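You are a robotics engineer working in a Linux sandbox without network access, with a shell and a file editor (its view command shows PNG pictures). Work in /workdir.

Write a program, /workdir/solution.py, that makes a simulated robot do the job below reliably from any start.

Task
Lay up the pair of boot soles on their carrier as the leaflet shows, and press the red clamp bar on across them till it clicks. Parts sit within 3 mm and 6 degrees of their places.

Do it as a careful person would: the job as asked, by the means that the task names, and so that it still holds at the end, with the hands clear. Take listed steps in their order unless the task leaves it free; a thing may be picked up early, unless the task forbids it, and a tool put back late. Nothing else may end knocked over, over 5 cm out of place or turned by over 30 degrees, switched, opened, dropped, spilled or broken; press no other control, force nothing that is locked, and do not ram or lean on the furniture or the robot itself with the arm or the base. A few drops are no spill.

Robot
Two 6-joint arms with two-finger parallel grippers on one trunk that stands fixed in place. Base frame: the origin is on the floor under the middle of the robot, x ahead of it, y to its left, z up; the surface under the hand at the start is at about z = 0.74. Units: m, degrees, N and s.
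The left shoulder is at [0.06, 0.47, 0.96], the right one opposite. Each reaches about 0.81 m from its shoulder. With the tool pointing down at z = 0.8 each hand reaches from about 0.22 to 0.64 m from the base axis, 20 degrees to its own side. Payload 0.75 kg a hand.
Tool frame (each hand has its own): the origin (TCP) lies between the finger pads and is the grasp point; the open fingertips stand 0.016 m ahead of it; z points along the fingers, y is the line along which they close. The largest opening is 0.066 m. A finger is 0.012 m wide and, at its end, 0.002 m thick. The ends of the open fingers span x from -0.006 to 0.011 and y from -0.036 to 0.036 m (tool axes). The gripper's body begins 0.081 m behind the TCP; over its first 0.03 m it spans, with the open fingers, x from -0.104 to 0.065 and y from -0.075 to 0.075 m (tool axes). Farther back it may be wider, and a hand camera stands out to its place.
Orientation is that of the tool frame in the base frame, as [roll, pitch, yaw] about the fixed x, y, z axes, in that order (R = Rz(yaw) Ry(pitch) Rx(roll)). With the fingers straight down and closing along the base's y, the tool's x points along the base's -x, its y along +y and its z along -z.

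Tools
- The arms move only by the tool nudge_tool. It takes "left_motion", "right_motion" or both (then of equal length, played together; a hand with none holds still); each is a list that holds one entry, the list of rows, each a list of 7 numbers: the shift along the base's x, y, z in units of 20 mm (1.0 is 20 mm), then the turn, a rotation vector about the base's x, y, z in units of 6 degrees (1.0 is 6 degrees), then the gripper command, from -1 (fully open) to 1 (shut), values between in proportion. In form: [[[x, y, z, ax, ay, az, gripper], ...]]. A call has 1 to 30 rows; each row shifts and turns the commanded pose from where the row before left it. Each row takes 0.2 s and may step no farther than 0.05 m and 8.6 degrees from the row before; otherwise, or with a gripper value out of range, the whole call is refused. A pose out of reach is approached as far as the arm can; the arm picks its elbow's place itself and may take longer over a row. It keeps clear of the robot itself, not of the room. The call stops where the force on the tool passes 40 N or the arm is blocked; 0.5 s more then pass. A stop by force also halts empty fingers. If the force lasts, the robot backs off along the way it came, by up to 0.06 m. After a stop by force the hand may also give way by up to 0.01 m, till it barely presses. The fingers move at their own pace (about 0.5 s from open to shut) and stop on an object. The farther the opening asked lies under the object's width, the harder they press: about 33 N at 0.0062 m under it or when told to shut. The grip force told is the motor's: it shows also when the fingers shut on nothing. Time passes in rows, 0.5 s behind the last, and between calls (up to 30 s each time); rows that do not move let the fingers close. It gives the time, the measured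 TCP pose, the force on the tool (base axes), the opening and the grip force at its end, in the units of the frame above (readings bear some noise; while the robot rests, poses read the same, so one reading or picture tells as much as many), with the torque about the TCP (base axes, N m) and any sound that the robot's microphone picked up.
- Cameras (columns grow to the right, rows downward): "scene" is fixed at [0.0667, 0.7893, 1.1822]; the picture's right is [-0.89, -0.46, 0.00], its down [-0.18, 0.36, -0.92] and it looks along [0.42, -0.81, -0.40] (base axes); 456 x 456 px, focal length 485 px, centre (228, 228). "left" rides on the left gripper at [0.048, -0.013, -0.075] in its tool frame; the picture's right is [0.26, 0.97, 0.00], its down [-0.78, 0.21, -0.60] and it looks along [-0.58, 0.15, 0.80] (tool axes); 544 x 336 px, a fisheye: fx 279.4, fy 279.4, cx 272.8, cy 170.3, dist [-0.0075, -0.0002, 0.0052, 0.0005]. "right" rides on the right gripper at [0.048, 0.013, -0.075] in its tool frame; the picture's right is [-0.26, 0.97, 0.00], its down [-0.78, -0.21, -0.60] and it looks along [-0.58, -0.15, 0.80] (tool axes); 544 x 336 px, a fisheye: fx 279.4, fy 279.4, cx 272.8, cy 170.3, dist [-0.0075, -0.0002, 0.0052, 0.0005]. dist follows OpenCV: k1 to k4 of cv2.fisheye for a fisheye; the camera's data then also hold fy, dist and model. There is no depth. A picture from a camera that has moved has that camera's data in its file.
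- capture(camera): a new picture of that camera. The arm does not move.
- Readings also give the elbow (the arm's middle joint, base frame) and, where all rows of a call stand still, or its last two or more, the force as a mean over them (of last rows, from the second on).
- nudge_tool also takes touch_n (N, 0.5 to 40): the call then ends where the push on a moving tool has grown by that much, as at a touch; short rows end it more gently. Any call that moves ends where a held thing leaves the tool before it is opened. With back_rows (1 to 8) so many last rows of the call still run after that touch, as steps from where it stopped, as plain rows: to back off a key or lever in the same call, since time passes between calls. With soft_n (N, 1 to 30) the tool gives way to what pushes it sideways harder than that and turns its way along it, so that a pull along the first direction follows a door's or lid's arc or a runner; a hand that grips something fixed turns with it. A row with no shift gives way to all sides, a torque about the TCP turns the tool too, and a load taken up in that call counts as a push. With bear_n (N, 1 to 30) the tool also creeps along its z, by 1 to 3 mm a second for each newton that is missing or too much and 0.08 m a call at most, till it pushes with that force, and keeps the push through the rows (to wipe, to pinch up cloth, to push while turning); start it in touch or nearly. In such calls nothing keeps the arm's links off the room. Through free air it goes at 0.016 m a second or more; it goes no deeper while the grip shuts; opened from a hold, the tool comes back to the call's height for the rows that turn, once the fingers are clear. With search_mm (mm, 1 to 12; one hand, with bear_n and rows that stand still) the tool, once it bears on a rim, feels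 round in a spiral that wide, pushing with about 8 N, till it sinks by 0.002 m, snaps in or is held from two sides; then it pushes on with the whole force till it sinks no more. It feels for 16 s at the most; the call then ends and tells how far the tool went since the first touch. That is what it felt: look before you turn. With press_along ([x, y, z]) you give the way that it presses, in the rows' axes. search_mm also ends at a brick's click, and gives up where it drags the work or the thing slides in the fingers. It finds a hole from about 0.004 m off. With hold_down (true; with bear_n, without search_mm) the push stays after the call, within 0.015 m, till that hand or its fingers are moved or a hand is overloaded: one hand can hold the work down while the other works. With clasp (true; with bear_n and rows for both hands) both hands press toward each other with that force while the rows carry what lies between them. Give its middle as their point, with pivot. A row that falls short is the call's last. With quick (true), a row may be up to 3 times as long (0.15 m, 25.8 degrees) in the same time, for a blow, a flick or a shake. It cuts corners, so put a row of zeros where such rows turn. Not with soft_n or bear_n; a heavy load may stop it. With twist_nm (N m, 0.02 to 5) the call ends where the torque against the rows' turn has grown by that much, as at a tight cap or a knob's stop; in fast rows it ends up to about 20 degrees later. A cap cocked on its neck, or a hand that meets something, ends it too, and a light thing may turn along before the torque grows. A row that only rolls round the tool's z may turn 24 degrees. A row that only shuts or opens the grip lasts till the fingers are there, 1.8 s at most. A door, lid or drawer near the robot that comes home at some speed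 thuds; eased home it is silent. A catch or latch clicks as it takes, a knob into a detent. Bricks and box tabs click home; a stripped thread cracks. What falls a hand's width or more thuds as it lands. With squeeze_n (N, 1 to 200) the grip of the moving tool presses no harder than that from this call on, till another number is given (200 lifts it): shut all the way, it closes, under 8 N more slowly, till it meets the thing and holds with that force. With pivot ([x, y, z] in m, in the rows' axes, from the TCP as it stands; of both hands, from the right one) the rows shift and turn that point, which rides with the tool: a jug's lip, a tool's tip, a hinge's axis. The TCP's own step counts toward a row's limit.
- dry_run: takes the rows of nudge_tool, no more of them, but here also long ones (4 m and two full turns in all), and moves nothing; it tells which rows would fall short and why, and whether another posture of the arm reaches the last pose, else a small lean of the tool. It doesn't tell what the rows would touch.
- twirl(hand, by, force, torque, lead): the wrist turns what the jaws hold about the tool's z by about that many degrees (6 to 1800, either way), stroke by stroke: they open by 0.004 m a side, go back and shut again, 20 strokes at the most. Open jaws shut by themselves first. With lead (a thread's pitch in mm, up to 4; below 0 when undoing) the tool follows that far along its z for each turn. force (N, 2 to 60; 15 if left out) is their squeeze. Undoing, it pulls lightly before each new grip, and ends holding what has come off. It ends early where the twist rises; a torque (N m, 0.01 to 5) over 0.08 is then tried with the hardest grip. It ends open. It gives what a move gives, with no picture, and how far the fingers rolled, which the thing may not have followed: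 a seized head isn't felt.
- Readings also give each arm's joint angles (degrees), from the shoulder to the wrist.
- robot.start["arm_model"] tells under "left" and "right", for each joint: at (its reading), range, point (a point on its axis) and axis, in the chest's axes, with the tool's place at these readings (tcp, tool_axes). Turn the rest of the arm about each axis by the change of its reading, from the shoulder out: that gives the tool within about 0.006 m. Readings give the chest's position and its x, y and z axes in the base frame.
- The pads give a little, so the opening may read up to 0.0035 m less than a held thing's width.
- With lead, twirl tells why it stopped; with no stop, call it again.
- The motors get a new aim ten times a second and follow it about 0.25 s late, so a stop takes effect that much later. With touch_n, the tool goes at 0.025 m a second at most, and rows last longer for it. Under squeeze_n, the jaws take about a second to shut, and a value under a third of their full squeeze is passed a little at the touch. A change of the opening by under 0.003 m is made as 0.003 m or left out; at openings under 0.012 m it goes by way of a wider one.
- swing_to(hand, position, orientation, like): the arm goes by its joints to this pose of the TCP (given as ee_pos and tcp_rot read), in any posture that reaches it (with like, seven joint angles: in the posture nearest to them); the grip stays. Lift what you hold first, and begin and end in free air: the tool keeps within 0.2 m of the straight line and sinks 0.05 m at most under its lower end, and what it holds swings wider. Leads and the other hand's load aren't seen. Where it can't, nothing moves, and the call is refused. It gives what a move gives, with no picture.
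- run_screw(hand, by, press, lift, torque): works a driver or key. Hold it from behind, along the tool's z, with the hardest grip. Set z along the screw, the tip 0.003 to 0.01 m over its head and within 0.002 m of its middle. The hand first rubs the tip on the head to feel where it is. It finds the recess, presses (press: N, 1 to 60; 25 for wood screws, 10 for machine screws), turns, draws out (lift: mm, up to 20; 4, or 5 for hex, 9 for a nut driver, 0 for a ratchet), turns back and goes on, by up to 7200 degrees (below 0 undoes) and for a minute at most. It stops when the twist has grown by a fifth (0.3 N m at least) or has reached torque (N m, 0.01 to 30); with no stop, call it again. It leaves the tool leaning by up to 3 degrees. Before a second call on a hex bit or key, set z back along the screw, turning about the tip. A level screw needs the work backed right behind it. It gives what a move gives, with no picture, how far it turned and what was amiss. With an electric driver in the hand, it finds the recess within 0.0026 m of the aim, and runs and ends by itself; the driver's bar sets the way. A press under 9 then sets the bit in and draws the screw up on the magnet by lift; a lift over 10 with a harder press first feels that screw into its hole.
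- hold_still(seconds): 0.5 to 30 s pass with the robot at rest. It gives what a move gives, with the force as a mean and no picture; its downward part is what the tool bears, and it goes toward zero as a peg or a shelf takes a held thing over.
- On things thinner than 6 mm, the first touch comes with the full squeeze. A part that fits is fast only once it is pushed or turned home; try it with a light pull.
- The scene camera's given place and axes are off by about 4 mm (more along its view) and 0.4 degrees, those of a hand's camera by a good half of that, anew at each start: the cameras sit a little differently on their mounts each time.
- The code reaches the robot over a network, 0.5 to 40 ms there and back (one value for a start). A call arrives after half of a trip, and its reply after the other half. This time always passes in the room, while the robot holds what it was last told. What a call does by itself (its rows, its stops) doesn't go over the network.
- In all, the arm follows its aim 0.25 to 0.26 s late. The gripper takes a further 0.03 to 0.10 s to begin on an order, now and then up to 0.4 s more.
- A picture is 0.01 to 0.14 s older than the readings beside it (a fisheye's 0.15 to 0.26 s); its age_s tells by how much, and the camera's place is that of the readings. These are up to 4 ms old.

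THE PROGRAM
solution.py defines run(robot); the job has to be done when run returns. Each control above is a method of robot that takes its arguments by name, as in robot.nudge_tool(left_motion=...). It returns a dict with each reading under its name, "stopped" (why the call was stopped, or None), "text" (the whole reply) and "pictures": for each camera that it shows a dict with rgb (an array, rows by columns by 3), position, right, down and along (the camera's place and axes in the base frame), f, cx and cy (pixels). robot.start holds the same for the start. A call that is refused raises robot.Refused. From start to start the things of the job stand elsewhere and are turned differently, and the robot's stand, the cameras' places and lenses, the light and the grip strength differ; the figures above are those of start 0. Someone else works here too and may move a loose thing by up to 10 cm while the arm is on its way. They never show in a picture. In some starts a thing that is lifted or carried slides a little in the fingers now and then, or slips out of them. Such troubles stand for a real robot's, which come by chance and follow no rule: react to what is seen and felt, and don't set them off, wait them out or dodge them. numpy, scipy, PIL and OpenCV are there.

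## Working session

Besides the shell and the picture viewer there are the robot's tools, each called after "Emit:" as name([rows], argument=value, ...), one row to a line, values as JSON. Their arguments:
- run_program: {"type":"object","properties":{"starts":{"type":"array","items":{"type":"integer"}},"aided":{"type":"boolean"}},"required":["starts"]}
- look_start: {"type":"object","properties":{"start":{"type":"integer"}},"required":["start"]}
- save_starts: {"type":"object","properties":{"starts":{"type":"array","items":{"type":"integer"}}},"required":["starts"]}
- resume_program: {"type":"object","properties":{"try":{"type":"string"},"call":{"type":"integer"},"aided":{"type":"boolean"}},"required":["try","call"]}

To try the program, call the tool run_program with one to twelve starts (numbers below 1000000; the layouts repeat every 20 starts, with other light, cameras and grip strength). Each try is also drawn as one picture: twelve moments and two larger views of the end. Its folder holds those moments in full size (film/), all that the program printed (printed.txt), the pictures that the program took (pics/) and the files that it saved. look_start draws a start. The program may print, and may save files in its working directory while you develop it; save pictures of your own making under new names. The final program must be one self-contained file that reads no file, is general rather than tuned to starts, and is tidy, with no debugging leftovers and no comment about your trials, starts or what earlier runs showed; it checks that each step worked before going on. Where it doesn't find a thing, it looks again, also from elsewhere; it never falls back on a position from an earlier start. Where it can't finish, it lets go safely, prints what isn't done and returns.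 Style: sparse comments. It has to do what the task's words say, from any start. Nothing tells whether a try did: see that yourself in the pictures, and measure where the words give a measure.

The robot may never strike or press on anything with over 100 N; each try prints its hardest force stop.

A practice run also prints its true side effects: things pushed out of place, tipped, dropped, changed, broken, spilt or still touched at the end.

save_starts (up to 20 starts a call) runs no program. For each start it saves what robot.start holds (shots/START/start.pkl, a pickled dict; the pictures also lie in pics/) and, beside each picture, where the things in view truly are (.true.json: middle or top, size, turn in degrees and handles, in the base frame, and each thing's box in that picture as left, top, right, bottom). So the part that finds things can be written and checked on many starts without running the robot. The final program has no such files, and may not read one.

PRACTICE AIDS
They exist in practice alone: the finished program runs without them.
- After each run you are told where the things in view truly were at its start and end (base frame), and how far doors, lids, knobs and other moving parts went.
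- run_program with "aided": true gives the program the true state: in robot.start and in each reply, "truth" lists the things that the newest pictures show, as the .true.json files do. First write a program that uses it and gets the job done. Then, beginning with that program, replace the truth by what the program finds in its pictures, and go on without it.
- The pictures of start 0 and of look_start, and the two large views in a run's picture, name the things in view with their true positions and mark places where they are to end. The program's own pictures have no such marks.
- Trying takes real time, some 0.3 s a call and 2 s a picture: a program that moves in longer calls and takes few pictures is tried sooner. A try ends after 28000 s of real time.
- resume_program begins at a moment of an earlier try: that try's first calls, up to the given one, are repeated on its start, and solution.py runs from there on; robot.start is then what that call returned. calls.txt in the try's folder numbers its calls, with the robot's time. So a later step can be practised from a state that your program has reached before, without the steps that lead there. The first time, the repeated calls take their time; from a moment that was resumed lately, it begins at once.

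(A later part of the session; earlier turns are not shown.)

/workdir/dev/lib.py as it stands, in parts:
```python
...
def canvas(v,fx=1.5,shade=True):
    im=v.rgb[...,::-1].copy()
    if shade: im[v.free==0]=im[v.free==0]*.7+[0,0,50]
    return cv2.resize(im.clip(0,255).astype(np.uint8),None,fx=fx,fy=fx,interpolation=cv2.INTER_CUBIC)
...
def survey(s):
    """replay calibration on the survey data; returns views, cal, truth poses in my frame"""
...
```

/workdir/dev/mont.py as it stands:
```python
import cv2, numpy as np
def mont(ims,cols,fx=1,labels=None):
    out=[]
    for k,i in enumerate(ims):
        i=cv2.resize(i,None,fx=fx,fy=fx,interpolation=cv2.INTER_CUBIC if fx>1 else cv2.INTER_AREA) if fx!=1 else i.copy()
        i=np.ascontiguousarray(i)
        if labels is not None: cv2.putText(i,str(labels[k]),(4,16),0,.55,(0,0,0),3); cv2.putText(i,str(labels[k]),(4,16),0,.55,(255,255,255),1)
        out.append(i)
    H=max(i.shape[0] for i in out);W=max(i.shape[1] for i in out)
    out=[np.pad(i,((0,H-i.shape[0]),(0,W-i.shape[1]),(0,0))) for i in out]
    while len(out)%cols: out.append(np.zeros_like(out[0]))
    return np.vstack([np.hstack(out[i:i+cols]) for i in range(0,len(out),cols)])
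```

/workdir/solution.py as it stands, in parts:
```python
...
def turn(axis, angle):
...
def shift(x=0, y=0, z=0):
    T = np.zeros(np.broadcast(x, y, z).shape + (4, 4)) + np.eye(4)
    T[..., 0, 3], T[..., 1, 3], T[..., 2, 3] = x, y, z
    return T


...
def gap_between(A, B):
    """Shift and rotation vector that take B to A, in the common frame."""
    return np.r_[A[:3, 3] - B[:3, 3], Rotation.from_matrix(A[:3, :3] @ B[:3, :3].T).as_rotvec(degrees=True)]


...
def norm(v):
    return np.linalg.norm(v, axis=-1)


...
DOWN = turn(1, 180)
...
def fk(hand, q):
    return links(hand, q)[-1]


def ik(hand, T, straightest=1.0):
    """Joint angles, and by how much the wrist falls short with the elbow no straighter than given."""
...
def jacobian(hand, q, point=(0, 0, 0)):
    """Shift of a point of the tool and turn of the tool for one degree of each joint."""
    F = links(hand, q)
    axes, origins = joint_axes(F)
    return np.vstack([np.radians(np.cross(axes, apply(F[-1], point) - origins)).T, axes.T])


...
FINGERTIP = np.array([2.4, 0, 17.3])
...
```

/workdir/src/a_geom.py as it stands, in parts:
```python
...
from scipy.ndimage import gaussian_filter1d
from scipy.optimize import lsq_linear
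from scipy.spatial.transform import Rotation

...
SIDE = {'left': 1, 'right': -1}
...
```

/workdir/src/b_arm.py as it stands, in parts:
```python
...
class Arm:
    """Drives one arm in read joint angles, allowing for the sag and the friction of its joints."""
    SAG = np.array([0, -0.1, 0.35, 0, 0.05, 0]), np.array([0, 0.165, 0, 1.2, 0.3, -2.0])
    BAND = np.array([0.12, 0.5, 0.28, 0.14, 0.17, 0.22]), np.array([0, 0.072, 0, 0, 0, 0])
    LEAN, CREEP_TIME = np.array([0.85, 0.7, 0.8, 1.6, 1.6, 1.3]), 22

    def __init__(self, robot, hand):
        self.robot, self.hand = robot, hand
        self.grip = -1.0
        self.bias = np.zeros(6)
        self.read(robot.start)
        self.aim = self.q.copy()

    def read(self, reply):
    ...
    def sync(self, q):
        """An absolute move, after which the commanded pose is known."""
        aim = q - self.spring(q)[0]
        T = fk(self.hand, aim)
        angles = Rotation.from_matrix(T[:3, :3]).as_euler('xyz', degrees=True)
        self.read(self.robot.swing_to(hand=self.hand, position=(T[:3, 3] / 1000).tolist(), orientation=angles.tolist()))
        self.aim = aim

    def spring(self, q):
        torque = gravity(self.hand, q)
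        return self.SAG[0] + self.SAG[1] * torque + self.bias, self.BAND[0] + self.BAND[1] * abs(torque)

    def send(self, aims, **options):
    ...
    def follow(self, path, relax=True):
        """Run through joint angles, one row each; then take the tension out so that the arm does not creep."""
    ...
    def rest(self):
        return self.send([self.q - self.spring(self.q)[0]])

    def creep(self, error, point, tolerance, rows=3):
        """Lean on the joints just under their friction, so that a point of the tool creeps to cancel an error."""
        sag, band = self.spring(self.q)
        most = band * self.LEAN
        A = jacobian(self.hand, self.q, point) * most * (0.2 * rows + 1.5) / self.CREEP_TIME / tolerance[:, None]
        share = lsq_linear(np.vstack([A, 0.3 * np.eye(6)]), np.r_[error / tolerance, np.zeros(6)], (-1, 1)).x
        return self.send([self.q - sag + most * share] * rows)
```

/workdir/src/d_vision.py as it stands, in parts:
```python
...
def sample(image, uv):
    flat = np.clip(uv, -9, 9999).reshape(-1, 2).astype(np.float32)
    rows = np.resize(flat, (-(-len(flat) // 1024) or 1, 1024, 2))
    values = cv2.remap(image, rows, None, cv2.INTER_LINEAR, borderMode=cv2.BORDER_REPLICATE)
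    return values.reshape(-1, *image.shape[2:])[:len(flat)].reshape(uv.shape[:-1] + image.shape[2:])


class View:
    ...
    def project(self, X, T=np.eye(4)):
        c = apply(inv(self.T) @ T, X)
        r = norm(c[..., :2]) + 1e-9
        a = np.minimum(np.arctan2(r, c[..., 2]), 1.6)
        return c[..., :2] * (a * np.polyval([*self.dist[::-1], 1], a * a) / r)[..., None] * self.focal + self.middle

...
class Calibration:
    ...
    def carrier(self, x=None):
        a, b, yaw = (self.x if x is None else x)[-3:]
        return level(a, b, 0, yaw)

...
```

```bash
cd /workdir && cat > dev/t.py <<'E'
exec(open('/workdir/dev/lib.py').read())
L=pickle.load(open('runs/013_start1/log.pkl','rb'))
a=Arm.__new__(Arm); a.bias=np.zeros(6)
for i in range(1,60):
    p,l=L[i-1],L[i]; a.hand=l[0]; sag,band=a.spring(p[3])
    if l[2]-p[2]>2: print('--',band,sag); continue
    print(l[1],'u',l[4]-p[3]+sag,'dq',np.array2string(l[3]-p[3],precision=3),l[5][:3])
E
python3 dev/t.py
```

```text
trim u [ 0.1   0.77 -0.22  0.22 -0.27  0.29] dq [-0.002  0.046 -0.007  0.112 -0.3    0.312] [-0.33  0.86 -2.82]
trim u [ 0.1   0.77  0.22  0.22  0.27 -0.1 ] dq [ 0.016 -0.029  0.158  0.384  0.04  -0.   ] [-0.7  -0.77 -2.19]
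trim u [-0.1   0.65 -0.22 -0.22 -0.27 -0.24] dq [-0.006 -0.006  0.02  -0.118 -0.089 -0.02 ] [-0.52 -0.33 -2.19]
trim u [-0.1   0.73 -0.04 -0.22 -0.06 -0.18] dq [-0.008  0.068 -0.047 -0.017 -0.22  -0.002] [-1.04  0.5  -2.  ]
trim u [-0.1   0.77  0.22 -0.22  0.27 -0.18] dq [-0.007 -0.005  0.1    0.005  0.002 -0.003] [-0.63  0.08 -1.49]
trim u [-0.1   0.64  0.22 -0.22  0.27 -0.21] dq [-0.003  0.028  0.008  0.006  0.022 -0.002] [-0.51 -0.06 -1.18]
trim u [-0.1  -0.03  0.22 -0.22  0.27 -0.22] dq [-0.035 -0.018  0.252 -0.124  0.141  0.022] [ 1.3  -1.13  0.14]
trim u [ 0.1  -0.77 -0.22  0.22 -0.27 -0.29] dq [ 0.023 -0.025  0.038  0.026 -0.288 -0.001] [ 0.51 -0.63 -0.08]
trim u [ 0.02 -0.77 -0.22 -0.09 -0.27 -0.24] dq [ 0.009 -0.02  -0.048  0.003  0.032  0.003] [ 0.31 -0.52 -0.51]
trim u [-0.03 -0.77 -0.22 -0.17 -0.27 -0.23] dq [-0.003 -0.031 -0.019 -0.008 -0.02  -0.001] [ 0.19 -0.3  -0.91]
trim u [-0.   -0.57 -0.22 -0.12 -0.27 -0.23] dq [ 0.009 -0.013 -0.031  0.003  0.007  0.003] [ 0.01 -0.21 -1.2 ]
down u [-0.06  0.77 -0.22 -0.21 -0.27 -0.22] dq [ 0.005 -0.028 -0.008 -0.182 -0.275  0.001] [-0.32  0.98 -1.7 ]
down u [ 0.1   0.77  0.22  0.22  0.27 -0.1 ] dq [ 0.031  0.05   0.118  0.43  -0.055 -0.108] [-1.18 -0.49 -0.64]
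down u [-0.1   0.77  0.22 -0.22  0.25 -0.03] dq [-0.004 -0.001  0.06   0.006 -0.001 -0.002] [-0.94 -0.75 -0.33]
down u [-0.1   0.77 -0.02 -0.22 -0.23 -0.04] dq [-0.013  0.011 -0.001 -0.004 -0.007 -0.005] [-0.84 -0.65 -0.23]
down u [-0.1   0.77 -0.01 -0.22 -0.22 -0.07] dq [-0.012  0.024 -0.044  0.012  0.027  0.04 ] [-0.85 -0.52 -0.24]
down u [-0.1   0.77  0.09 -0.22 -0.1  -0.18] dq [-0.035  0.002  0.042 -0.012 -0.021 -0.014] [-0.47 -0.43 -0.  ]
down u [-0.1   0.77 -0.08 -0.22 -0.27 -0.25] dq [-0.006  0.034 -0.043 -0.002  0.021 -0.002] [-0.49 -0.3   0.08]
down u [-0.1   0.77  0.02 -0.22 -0.16 -0.27] dq [-0.01   0.009 -0.014 -0.043  0.     0.008] [-0.37 -0.11  0.08]
down u [-0.1   0.77  0.08 -0.22 -0.08 -0.29] dq [ 0.     0.008  0.034  0.    -0.064 -0.   ] [-0.38 -0.09  0.29]
down u [-0.1   0.77  0.1  -0.22 -0.05 -0.29] dq [-0.015 -0.008  0.053 -0.005 -0.036 -0.006] [-0.16 -0.13  0.49]
down u [-0.1   0.77 -0.06 -0.22 -0.22 -0.29] dq [-0.019  0.007 -0.012 -0.006 -0.005 -0.008] [-0.06  0.06  0.48]
down u [ 0.03  0.77  0.02 -0.13 -0.14 -0.29] dq [-0.015  0.024 -0.044  0.012  0.027 -0.011] [-0.06  0.2   0.48]
down u [ 0.09  0.77  0.12 -0.04 -0.02 -0.29] dq [ 0.019  0.008  0.056 -0.018 -0.146  0.013] [-0.27  0.28  0.75]
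down u [ 0.02  0.77  0.22 -0.15  0.27 -0.29] dq [-0.018  0.027 -0.003  0.032  0.045 -0.413] [-0.11  0.16  1.01]
down u [-0.02  0.77  0.12  0.1  -0.03  0.29] dq [ 0.015  0.016  0.213  0.209 -0.321  0.092] [-0.63 -0.41  2.08]
-- [0.12 1.1  0.28 0.14 0.17 0.22] [ 0.    1.28  0.35 -0.02  0.06  0.01]
trim u [-0.1   0.82  0.13 -0.22  0.01 -0.06] dq [ 0.008  0.057 -0.037 -0.227 -0.218 -0.016] [-0.66  0.9  -2.66]
trim u [0.1  0.82 0.22 0.22 0.27 0.21] dq [-0.02  -0.026  0.108  0.247  0.003  0.013] [-0.61  0.15 -2.24]
trim u [-0.1   0.82  0.22 -0.22  0.27 -0.07] dq [-0.     0.017  0.032  0.009  0.106 -0.012] [-0.2  -0.27 -1.74]
trim u [-0.1   0.23 -0.08 -0.22 -0.1  -0.07] dq [-0.02   0.013 -0.019 -0.037 -0.091  0.003] [-0.28  0.23 -1.84]
trim u [-0.01  0.48  0.22 -0.04  0.27 -0.06] dq [ 0.016 -0.019  0.084 -0.092 -0.015 -0.068] [ 0.06  0.05 -1.53]
down u [ 0.04  0.82 -0.08  0.11 -0.25  0.14] dq [ 0.005  0.002  0.019  0.004 -0.27  -0.028] [-0.61  0.6  -1.74]
down u [-0.01  0.82  0.22  0.09  0.27  0.21] dq [-0.007  0.011  0.029  0.109  0.002  0.308] [-0.65  0.28 -1.44]
down u [-0.1   0.82  0.22 -0.22  0.27 -0.29] dq [ 0.006  0.033  0.006 -0.099  0.171  0.017] [ 0.02 -0.04 -0.86]
down u [ 0.03  0.82 -0.13 -0.11 -0.27 -0.29] dq [-0.01  -0.003  0.005 -0.222 -0.004 -0.035] [ 0.54  0.5  -0.87]
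down u [ 0.1   0.82 -0.14  0.22 -0.27 -0.1 ] dq [ 0.031  0.035 -0.03   0.021 -0.273  0.026] [-0.5   0.96 -1.04]
down u [ 0.1   0.82  0.22  0.22  0.27 -0.1 ] dq [ 0.003 -0.004  0.006  0.195  0.008 -0.007] [-0.87  0.49 -1.03]
down u [-0.1   0.82  0.22 -0.22  0.27 -0.25] dq [-0.017  0.01   0.007  0.015  0.284  0.066] [-0.   -0.15 -0.52]
down u [-0.03  0.82 -0.22 -0.22 -0.27 -0.29] dq [-0.005  0.018 -0.024 -0.397 -0.181  0.025] [ 0.27  1.23 -0.73]
down u [ 0.1   0.82  0.22  0.22  0.27 -0.08] dq [ 0.011  0.029  0.019  0.301 -0.041  0.019] [-0.39  0.5  -0.36]
down u [ 0.1   0.82  0.22 -0.03  0.27 -0.29] dq [-0.001  0.015  0.021 -0.023  0.025 -0.002] [-0.17  0.39 -0.06]
down u [ 0.1   0.82  0.22  0.14  0.27 -0.29] dq [ 0.02  -0.017  0.081  0.023 -0.011  0.002] [-0.09 -0.06  0.25]
down u [-0.03  0.82 -0.06 -0.2  -0.22 -0.29] dq [ 0.015  0.049  0.012 -0.426 -0.287  0.104] [0.01 1.31 0.45]
down u [ 0.1   0.82  0.22  0.22  0.27 -0.12] dq [ 0.01  -0.006  0.211  0.211 -0.191 -0.008] [-0.14  0.48  1.46]
down u [ 0.1   0.82  0.22  0.22  0.27 -0.29] dq [ 0.005  0.01   0.051  0.011  0.003 -0.01 ] [0.03 0.2  1.87]
down u [ 0.1   0.82  0.02  0.14 -0.1  -0.29] dq [ 0.002  0.037  0.005  0.315 -0.035 -0.485] [-0.61 -0.43  2.25]
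-- [0.12 1.17 0.28 0.14 0.17 0.22] [ 0.    1.45  0.35 -0.06  0.14  0.04]
trim u [ 0.09 -0.84 -0.22 -0.13 -0.27 -0.29] dq [-0.009 -0.028 -0.003 -0.139 -0.085 -0.088] [ 0.85 -0.05 -1.74]
trim u [ 0.1  -0.84 -0.22  0.22 -0.27 -0.29] dq [ 0.013 -0.041 -0.002  0.228 -0.412 -0.313] [-0.71  0.29 -3.02]
trim u [-0.1   0.84  0.22 -0.22  0.27 -0.04] dq [ 0.006  0.018  0.609 -0.118 -0.251 -0.094] [ 1.21 -0.97  0.87]
trim u [-0.02 -0.84 -0.22  0.07 -0.27  0.23] dq [-0.018 -0.026  0.017  0.204 -0.144  0.412] [ 0.71 -0.9   0.41]
trim u [-0.1  -0.84 -0.22 -0.22 -0.27 -0.29] dq [-0.008 -0.039  0.019 -0.002 -0.059 -0.003] [ 0.63 -0.73 -0.  ]
trim u [-0.09 -0.84 -0.22 -0.22 -0.27 -0.29] dq [ 0.012 -0.029 -0.04  -0.086 -0.001  0.038] [ 0.47 -0.51 -0.6 ]
trim u [-0.03 -0.84 -0.22 -0.22 -0.27 -0.29] dq [-0.007 -0.029 -0.021  0.006 -0.02  -0.039] [ 0.33 -0.32 -1.11]
trim u [ 0.01 -0.72 -0.22 -0.2  -0.27 -0.29] dq [-0.015 -0.025 -0.027  0.009 -0.377 -0.581] [-0.68  0.65 -2.31]
trim u [0.03 0.84 0.22 0.14 0.27 0.26] dq [ 0.024 -0.015  0.073 -0.115 -0.006  0.612] [-0.42  0.47 -2.  ]
trim u [ 0.1   0.84  0.22 -0.06  0.27 -0.29] dq [ 0.01   0.043  0.02   0.031  0.009 -0.008] [-0.37  0.19 -1.36]
trim u [-0.02  0.4   0.22 -0.21  0.27 -0.29] dq [-0.011 -0.001  0.047 -0.009  0.162 -0.496] [ 0.3  -0.19 -0.73]
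```

```bash
cd /workdir && cat > dev/t.py <<'E'
exec(open('/workdir/dev/lib.py').read())
from scipy.optimize import least_squares
a=Arm.__new__(Arm); a.bias=np.zeros(6)
for s in (0,1,3):
  L=pickle.load(open(f'runs/013_start{s}/log.pkl','rb'))
  for h in SIDE:
    R=[]
    for i in range(2,len(L)):
        pp,p,l=L[i-2],L[i-1],L[i]; a.hand=l[0]; sag,band=a.spring(p[3])
        if l[2]-pp[2]>3 or l[0]!=h: continue
        R.append([l[4]-p[3]+sag,(l[3]-p[3])/(l[2]-p[2]),l[4]-p[4]])
    R=np.array(R); o=[]
    for j in range(6):
        u,v,k=R[:,:,j].T; ok=abs(k)<.1
        r=least_squares(lambda x:(u[ok]-x[1])*x[0]-v[ok],[.05,0],loss='cauchy',f_scale=.02).x
        jump=abs(v-(u-r[1])*r[0])>(.05 if j==0 else .1)
        o.append('%4.0fs %5.2f j%2.0f/%2.0f'%(1/r[0],r[1],100*jump[ok].mean(),100*jump[~ok].mean()))
    print(s,h[0],' | '.join(o))
E
python3 dev/t.py
```

```text
0 l   10s  0.00 j 6/17 |   96s -0.51 j 0/ 0 |    5s  0.14 j 7/ 9 |   41s  0.07 j20/36 |   24s -0.26 j11/27 |  -71s  0.11 j20/ 5
0 r    8s  0.04 j 3/12 |   39s  0.29 j 0/ 0 |   13s  0.02 j 9/21 |   63s  0.09 j24/47 |   33s  0.15 j20/37 | -303029s -1003.57 j15/40
1 l   11s -0.01 j 0/ 0 |   39s  0.29 j 0/ 0 |   10s -0.11 j 6/23 |    8s -0.20 j24/39 |   30s  0.21 j32/41 | 172320s 159.75 j16/ 4
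1 r   10s -0.01 j11/29 |   41s  0.18 j 3/ 0 |    4s  0.18 j 9/21 | -260s -0.78 j32/47 |   28s -0.14 j31/39 |  -32s -0.07 j22/55
3 l   14s  0.04 j 9/41 |   43s  0.11 j 0/ 0 |   45s  0.52 j16/49 |   31s -0.07 j15/51 |   17s  0.02 j30/63 |  -60s -0.01 j12/26
3 r   34s -0.06 j 6/13 |   44s  0.23 j 0/ 0 |    8s  0.15 j 9/20 |  158s  0.39 j22/33 |   31s  0.12 j34/36 | 1163s -0.24 j 8/27
```

```bash
cd /workdir && python3 - <<'E'
s=open('src/b_arm.py').read()
i=s.index('    def creep(')
s=s[:i]+'''    def creep(self, step):
        """Lean on the waist and the elbow just under their friction, so that they creep by about a step of (waist, elbow)."""
        joints = [0, 2]
        sag, band = self.spring(self.q)
        most = band[joints] * self.lean
        seconds = np.clip((abs(step) * self.CREEP_TIME / most).max(), 1.1, 3.1)
        lean = np.clip(step * self.CREEP_TIME / seconds, -most, most)
        before, aim = self.q[joints], self.aim.copy()
        aim[joints] = before - sag[joints] + lean * (1 + 0.3 * seconds / self.CREEP_TIME)
        aim[1] = self.q[1] - sag[1]
        done = self.send([(self.aim + aim) / 2] + [aim] * int(round(seconds / 0.2 - 3.5)))
        excess = self.q[joints] - before - lean * seconds / self.CREEP_TIME
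        self.bias[joints] += np.clip(excess, -0.2 * most, 0.2 * most)
        self.lean = np.where(abs(excess) > 0.7 * most, np.maximum(self.lean * 0.85, 0.45), self.lean)
        return done

    def nod(self, angle):
        """Turn the shoulder alone: stick and slip cannot take the tool off that arc."""
        sag, band = self.spring(self.q)
        aims = np.tile(self.q - sag, (int(abs(angle) / 0.25) + 3, 1))
        aims[:, 3:] = self.aim[3:]
        aims[:, 1] += np.r_[0.4 * band[1] * np.sign(angle), np.linspace(0.8 * band[1] * np.sign(angle), angle + band[1] * np.sign(angle), len(aims) - 1)]
        return self.send(aims)
'''
s=s.replace("LEAN, CREEP_TIME = np.array([0.85, 0.7, 0.8, 1.6, 1.6, 1.3]), 22","CREEP_TIME = np.array([10, 8])")
s=s.replace("        self.bias = np.zeros(6)\n","        self.bias, self.lean = np.zeros(6), np.array([0.9, 0.7])\n")
open('src/b_arm.py','w').write(s)
E
cat > dev/e9.py <<'E'

import pickle
def run(robot):
    np.set_printoptions(precision=2,suppress=True,linewidth=200)
    rng=np.random.default_rng(1); log=[]
    for h,s in SIDE.items():
        a=Arm(robot,h); a.sync(ik(h,shift(360,420*s,1000)@DOWN)[0])
        if h=='left': Arm(robot,'right').sync(ik('right',shift(360,-420,1000)@DOWN)[0])
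        for x,lean,spin in ((390,10,170),(480,20,30),(560,30,-160),(450,15,90)):
            az=np.degrees(np.arctan2(70*s-470*s,x-60))
            T=shift(x,70*s,850)@turn(2,az)@turn(1,-lean)@turn(2,spin)@DOWN@shift(*-FINGERTIP)
            err=lambda T: gap_between(T@shift(*FINGERTIP),fk(h,a.q)@shift(*FINGERTIP))
            q=ik(h,shift(z=50)@T)[0]; a.follow(np.linspace(a.q,q,int(abs(q-a.q).max()/7.5)+5)[1:])
            a.follow([ik(h,shift(z=z)@T)[0] for z in (38,26,16,12)]); e0=err(shift(z=12)@T)
            T=shift(*rng.uniform(-1.5,1.5,2),0)@T@shift(*FINGERTIP)@turn(2,rng.uniform(-1.5,1.5))@shift(*-FINGERTIP)
            qq=ik(h,T)[0]; qq[1]-=.45
            a.follow(np.linspace(a.q,qq,4)[1:]); t0=a.reply['clock']
            def miss():
                J=jacobian(h,a.q,FINGERTIP)[:3,:3]; e=err(T)[:3]; return e[:2]-J[:2,1]*e[2]/J[2,1], np.linalg.solve(J,e), e[2]
            e1=miss()[0]
            for k in range(14):
                m,st,z=miss()
                if norm(m)<.2: break
                a.creep(st[[0,2]]); log.append((h,'trim',a.reply['clock'],a.q.copy(),a.aim.copy(),miss(),a.bias.copy(),a.lean))
            t1=a.reply['clock']; m,st,z=miss(); a.nod(st[1]+.4); m2,_,z2=miss()
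            a.rest()
            print(h[0],e1,'%.0fs %d'%(t1-t0,k),'%.2f z%.1f'%(norm(m),z),'%.2f z%.1f'%(norm(m2),z2),err(T)[3:],a.bias[[0,2]],a.lean)
        q=ik(h,shift(360,420*s,1000)@DOWN)[0]; a.follow(np.linspace(a.q,q,20)[1:])
    pickle.dump(log,open('log.pkl','wb'))
E
cat src/[a-e]_*.py dev/e9.py > solution.py
```

```text
(no output)
```

Emit:
run_program(starts=[0,1,3], aided=true)

```text
start 0: the program ran to its end; ended at 284 s after 102 calls; force stops 0; side effects: none; picture: runs/014_start0/film.png
truly, at the start (base frame, m): sole carrier middle [0.488, 0.0, 0.769], turned -90.0 degrees; heel counter middle [0.35, 0.213, 0.775], turned 71.0 degrees; toe guard middle [0.613, 0.208, 0.766], turned -90.0 degrees; heel cushion middle [0.442, 0.195, 0.754], turned -113.0 degrees; nylon shank middle [0.478, 0.278, 0.754], turned -90.0 degrees; forefoot pad middle [0.533, 0.2, 0.754], turned -90.0 degrees; left insole middle [0.48, -0.39, 0.763], turned -87.0 degrees; heel counter middle [0.334, -0.235, 0.775], turned -85.0 degrees; toe guard middle [0.617, -0.225, 0.766], turned -69.0 degrees; heel cushion middle [0.438, -0.243, 0.754], turned 78.0 degrees; nylon shank middle [0.392, -0.327, 0.754], turned -104.0 degrees; forefoot pad middle [0.515, -0.208, 0.754], turned -87.0 degrees; right insole middle [0.487, 0.379, 0.763], turned -90.0 degrees; clamp bar middle [0.485, -0.462, 0.756], turned -177.0 degrees; sole parts board middle [0.477, -0.32, 0.75], turned -87.0 degrees; sole parts board middle [0.488, 0.29, 0.75], turned -90.0 degrees
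truly, at the end (base frame, m): sole carrier middle [0.488, 0.0, 0.769], turned -90.0 degrees; heel counter middle [0.35, 0.213, 0.775], turned 71.0 degrees; toe guard middle [0.613, 0.208, 0.766], turned -90.0 degrees; heel cushion middle [0.442, 0.195, 0.754], turned -113.0 degrees; nylon shank middle [0.478, 0.278, 0.754], turned -90.0 degrees; forefoot pad middle [0.533, 0.2, 0.754], turned -90.0 degrees; left insole middle [0.48, -0.39, 0.763], turned -87.0 degrees; heel counter middle [0.334, -0.235, 0.775], turned -85.0 degrees; toe guard middle [0.617, -0.225, 0.766], turned -69.0 degrees; heel cushion middle [0.438, -0.243, 0.754], turned 78.0 degrees; nylon shank middle [0.392, -0.327, 0.754], turned -104.0 degrees; forefoot pad middle [0.515, -0.208, 0.754], turned -87.0 degrees; right insole middle [0.487, 0.379, 0.763], turned -90.0 degrees; clamp bar middle [0.485, -0.462, 0.756], turned -177.0 degrees; sole parts board middle [0.477, -0.32, 0.75], turned -87.0 degrees; sole parts board middle [0.488, 0.29, 0.75], turned -90.0 degrees
l [0.35 0.7 ] 3s 1 0.04 z-4.3 0.39 z2.5 [-0.23  0.03  0.04] [-0.02  0.03] [0.9 0.7]
l [0.19 0.38] 40s 13 0.04 z-7.6 0.22 z3.6 [ 0.   -0.25 -0.07] [-0.01  0.05] [0.77 0.51]
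l [ 0.37 -0.42] 6s 2 0.11 z-4.7 1.04 z3.7 [ 0.05 -0.27  0.15] [-0.03  0.04] [0.77 0.51]
l [-1.02 -0.19] 44s 13 0.53 z-5.9 1.09 z3.6 [-0.03 -0.16 -0.18] [-0.09  0.19] [0.65 0.45]
r [-0.78 -0.01] 9s 3 0.19 z-2.4 0.59 z3.6 [ 0.28 -0.07 -0.07] [-0.01  0.01] [0.9  0.59]
r [-0.01 -0.62] 16s 5 0.20 z-2.8 0.81 z3.9 [ 0.21 -0.12  0.04] [0.06 0.01] [0.9  0.59]
r [-0.25  0.41] 16s 5 0.17 z-4.4 0.79 z7.1 [ 0.44 -0.52  0.09] [-0.03  0.05] [0.9  0.59]
r [0.11 1.22] 27s 9 0.20 z-6.1 1.14 z3.6 [ 0.09 -0.16  0.11] [0.1 0. ] [0.77 0.59]

start 1: the program ran to its end; ended at 317 s after 112 calls; force stops 0; side effects: none; picture: runs/014_start1/film.png
truly, at the start (base frame, m): sole carrier middle [0.538, -0.05, 0.769], turned -90.0 degrees; heel counter middle [0.396, 0.161, 0.775], turned 35.0 degrees; toe guard middle [0.69, 0.163, 0.765], turned 176.0 degrees; heel cushion middle [0.498, 0.131, 0.754], turned -25.0 degrees; nylon shank middle [0.56, 0.228, 0.754], turned -94.0 degrees; forefoot pad middle [0.583, 0.15, 0.754], turned -90.0 degrees; left insole middle [0.537, -0.429, 0.763], turned -90.0 degrees; heel counter middle [0.43, -0.272, 0.775], turned 78.0 degrees; toe guard middle [0.714, -0.285, 0.764], turned -98.0 degrees; heel cushion middle [0.532, -0.279, 0.754], turned 85.0 degrees; nylon shank middle [0.528, -0.328, 0.754], turned -90.0 degrees; forefoot pad middle [0.619, -0.246, 0.754], turned -176.0 degrees; right insole middle [0.537, 0.329, 0.763], turned -90.0 degrees; clamp bar middle [0.573, -0.514, 0.756], turned -178.0 degrees; sole parts board middle [0.538, -0.36, 0.75], turned -90.0 degrees; sole parts board middle [0.538, 0.24, 0.75], turned -90.0 degrees
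truly, at the end (base frame, m): sole carrier middle [0.538, -0.05, 0.769], turned -90.0 degrees; heel counter middle [0.396, 0.161, 0.775], turned 35.0 degrees; toe guard middle [0.69, 0.163, 0.765], turned 176.0 degrees; heel cushion middle [0.498, 0.131, 0.754], turned -25.0 degrees; nylon shank middle [0.56, 0.228, 0.754], turned -94.0 degrees; forefoot pad middle [0.583, 0.15, 0.754], turned -90.0 degrees; left insole middle [0.537, -0.429, 0.763], turned -90.0 degrees; heel counter middle [0.43, -0.272, 0.775], turned 78.0 degrees; toe guard middle [0.714, -0.285, 0.764], turned -98.0 degrees; heel cushion middle [0.532, -0.279, 0.754], turned 85.0 degrees; nylon shank middle [0.528, -0.328, 0.754], turned -90.0 degrees; forefoot pad middle [0.619, -0.246, 0.754], turned -176.0 degrees; right insole middle [0.537, 0.329, 0.763], turned -90.0 degrees; clamp bar middle [0.573, -0.514, 0.756], turned -178.0 degrees; sole parts board middle [0.538, -0.36, 0.75], turned -90.0 degrees; sole parts board middle [0.538, 0.24, 0.75], turned -90.0 degrees
l [0.91 0.01] 25s 8 0.03 z-3.6 0.16 z2.4 [-0.15 -0.04  0.26] [0.02 0.18] [0.77 0.59]
l [0.31 0.58] 30s 10 0.08 z-5.3 0.46 z2.5 [0.07 0.13 0.13] [0.14 0.24] [0.77 0.51]
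l [-0.62  0.98] 35s 11 0.20 z-5.6 1.23 z2.4 [-0.05 -0.13  0.08] [0.16 0.13] [0.77 0.45]
l [-0.94 -0.53] 19s 6 0.14 z-6.4 0.43 z0.3 [-0.05  0.11  0.07] [0.13 0.21] [0.77 0.45]
r [-0.13  0.26] 14s 5 0.11 z-3.6 0.95 z4.7 [ 0.18 -0.28 -0.09] [-0.05 -0.05] [0.9  0.59]
r [ 0.34 -0.05] 2s 1 0.19 z-2.8 1.18 z3.8 [ 0.11 -0.37  0.13] [-0.03 -0.03] [0.9  0.59]
r [-0.15 -0.2 ] 44s 13 0.31 z-4.5 0.41 z6.6 [ 0.1  -0.35  0.06] [-0.04 -0.07] [0.9  0.51]
r [0.72 0.26] 22s 7 0.14 z-4.5 1.19 z4.6 [ 0.23 -0.35  0.11] [ 0.09 -0.1 ] [0.9  0.45]

start 3: the program ran to its end; ended at 375 s after 129 calls; force stops 0; side effects: none; picture: runs/014_start3/film.png
truly, at the start (base frame, m): sole carrier middle [0.488, 0.1, 0.769], turned -90.0 degrees; heel counter middle [0.342, 0.3, 0.775], turned -149.0 degrees; toe guard middle [0.632, 0.324, 0.766], turned -73.0 degrees; heel cushion middle [0.449, 0.28, 0.754], turned 79.0 degrees; nylon shank middle [0.494, 0.377, 0.754], turned 117.0 degrees; forefoot pad middle [0.533, 0.3, 0.754], turned -90.0 degrees; left insole middle [0.487, -0.279, 0.763], turned -90.0 degrees; heel counter middle [0.377, -0.15, 0.775], turned -178.0 degrees; toe guard middle [0.613, -0.108, 0.766], turned -90.0 degrees; heel cushion middle [0.43, -0.077, 0.754], turned -42.0 degrees; nylon shank middle [0.652, -0.22, 0.754], turned 172.0 degrees; forefoot pad middle [0.533, -0.1, 0.754], turned -90.0 degrees; right insole middle [0.487, 0.479, 0.763], turned -90.0 degrees; clamp bar middle [0.5, -0.363, 0.756], turned -1.0 degrees; sole parts board middle [0.488, -0.21, 0.75], turned -90.0 degrees; sole parts board middle [0.488, 0.39, 0.75], turned -90.0 degrees
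truly, at the end (base frame, m): sole carrier middle [0.488, 0.1, 0.769], turned -90.0 degrees; heel counter middle [0.342, 0.3, 0.775], turned -149.0 degrees; toe guard middle [0.632, 0.324, 0.766], turned -73.0 degrees; heel cushion middle [0.449, 0.28, 0.754], turned 79.0 degrees; nylon shank middle [0.494, 0.377, 0.754], turned 117.0 degrees; forefoot pad middle [0.533, 0.3, 0.754], turned -90.0 degrees; left insole middle [0.487, -0.279, 0.763], turned -90.0 degrees; heel counter middle [0.377, -0.15, 0.775], turned -178.0 degrees; toe guard middle [0.613, -0.108, 0.766], turned -90.0 degrees; heel cushion middle [0.43, -0.077, 0.754], turned -42.0 degrees; nylon shank middle [0.652, -0.22, 0.754], turned 172.0 degrees; forefoot pad middle [0.533, -0.1, 0.754], turned -90.0 degrees; right insole middle [0.487, 0.479, 0.763], turned -90.0 degrees; clamp bar middle [0.5, -0.363, 0.756], turned -1.0 degrees; sole parts board middle [0.488, 0.39, 0.75], turned -90.0 degrees; orange t-shirt middle [0.506, -0.598, 0.784], its own corners (two of the hem, then the upper outer ends) [[0.6, -0.589, 0.744], [0.496, -0.617, 0.742], [0.587, -0.469, 0.752], [0.575, -0.657, 0.741]], the middle of its top edge [0.396, -0.565, 0.744], 12% lying open
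l [0.68 0.1 ] 44s 13 2.03 z-6.7 2.66 z4.6 [-0.31 -0.34 -0.2 ] [-0.    0.03] [0.45 0.45]
l [0.51 0.35] 44s 13 0.90 z-9.5 0.96 z4.6 [-0.54 -0.36  0.13] [-0.01  0.12] [0.45 0.45]
l [ 0.37 -0.7 ] 12s 4 0.11 z-6.3 1.02 z1.5 [ 0.36  0.28 -0.06] [-0.01  0.17] [0.45 0.45]
l [-1.37 -0.78] 44s 13 4.04 z-3.4 4.68 z4.0 [ 0.01 -0.15 -0.39] [0.11 0.14] [0.45 0.45]
r [-0.13  0.08] 0s 0 0.15 z-2.8 0.69 z2.4 [ 0.07 -0.02  0.12] [0. 0.] [0.9 0.7]
r [-1.24 -0.86] 44s 13 1.70 z-2.2 1.39 z4.7 [ 0.14  0.04 -0.11] [0.02 0.05] [0.77 0.45]
r [ 0.24 -0.69] 16s 5 0.16 z-2.9 0.20 z6.1 [ 0.24 -0.42 -0.14] [-0.03  0.1 ] [0.77 0.45]
r [-0.63 -0.54] 44s 13 0.55 z-5.5 0.71 z3.2 [ 0.13 -0.28 -0.26] [ 0.02 -0.01] [0.65 0.45]
```

```bash
cd /workdir && python3 - <<'E'
s=open('src/b_arm.py').read()
i=s.index('\n    def creep(')
s=s[:i]
s=s.replace("    CREEP_TIME = np.array([10, 8])\n","").replace("        self.bias, self.lean = np.zeros(6), np.array([0.9, 0.7])\n","").replace(" + self.bias,",",")
open('src/b_arm.py','w').write(s)
s=open('src/a_geom.py').read()
s=s.replace("from scipy.optimize import lsq_linear\n","")
open('src/a_geom.py','w').write(s)
E
cat > dev/t.py <<'E'
exec(open('/workdir/dev/lib.py').read())
st=pickle.load(open('shots/0/start.pkl','rb'))
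for h in SIDE: print([ (j.get('range')) for j in st['arm_model'][h]['joints']] if 'joints' in st['arm_model'][h] else st['arm_model'][h])
V,cal,tr=survey(25)
def ortho(v,T,z,box,k=3):
    x,y=np.meshgrid(np.arange(box[0],box[1],1/k),np.arange(box[3],box[2],-1/k))
    return sample(v.rgb,v.project(np.stack([x,y,0*x+z],-1),T))[...,::-1].clip(0,255).astype(np.uint8)
V2,cal2,tr2=survey(39)
ims=[ortho(V[3],cal.carrier(),782,(-170,170,-140,140),2),canvas(V[8],1.25,False),canvas(V2[11],1.25,False),canvas(V2[12],1.25,False)]
cv2.imwrite('v/a.png',mont(ims,2))
E
python3 dev/t.py
```

```text
{'at': [60.27, 15.67, 0.0, 64.9, -0.03, 100.11, 60.16], 'range': [[-175.0, 175.0], [-104.0, 70.0], [0.0, 0.0], [2.0, 178.0], [-175.0, 175.0], [-105.0, 126.0], [-175.0, 175.0]], 'point': [[0.06, 0.47, -0.048], [0.06, 0.47, 0.0], [0.06, 0.47, 0.0], [0.1286, 0.3498, 0.2728], [0.2265, 0.1785, 0.3055], [0.2754, 0.0928, 0.3219], [0.2748, 0.094, 0.2171]], 'axis': [[0.0, 0.0, -1.0], [0.8684, 0.4959, 0.0], [0.0, 0.0, 0.0], [0.8684, 0.4959, 0.0], [-0.4892, 0.8566, -0.1637], [0.8683, 0.496, 0.0005], [0.0054, -0.0106, 0.9999]], 'slides': [False, False, False, False, False, False, False], 'tcp': [0.2744, 0.095, 0.1221], 'tool_axes': [[-1.0, 0.0009, 0.0046], [0.001, 0.9999, 0.0106], [-0.0046, 0.0106, -0.9999]]}
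{'at': [41.82, 12.33, 0.0, 81.93, 0.11, 86.46, 41.64], 'range': [[-175.0, 175.0], [-104.0, 70.0], [0.0, 0.0], [2.0, 178.0], [-175.0, 175.0], [-105.0, 126.0], [-175.0, 175.0]], 'point': [[0.06, -0.47, -0.0481], [0.06, -0.47, 0.0], [0.06, -0.47, 0.0], [0.1511, -0.3885, 0.2804], [0.2997, -0.2555, 0.2655], [0.3741, -0.189, 0.2581], [0.3729, -0.1898, 0.1534]], 'axis': [[0.0, 0.0, 1.0], [-0.6668, 0.7453, 0.0], [0.0, 0.0, 0.0], [-0.6668, 0.7453, 0.0], [0.7432, 0.6649, -0.0742], [-0.6667, 0.7454, 0.0019], [-0.0106, -0.0069, -0.9999]], 'slides': [False, False, False, False, False, False, False], 'tcp': [0.372, -0.1904, 0.0584], 'tool_axes': [[-1.0, -0.0022, 0.0098], [-0.0023, 1.0, -0.0069], [-0.0098, -0.0069, -0.9999]]}
```

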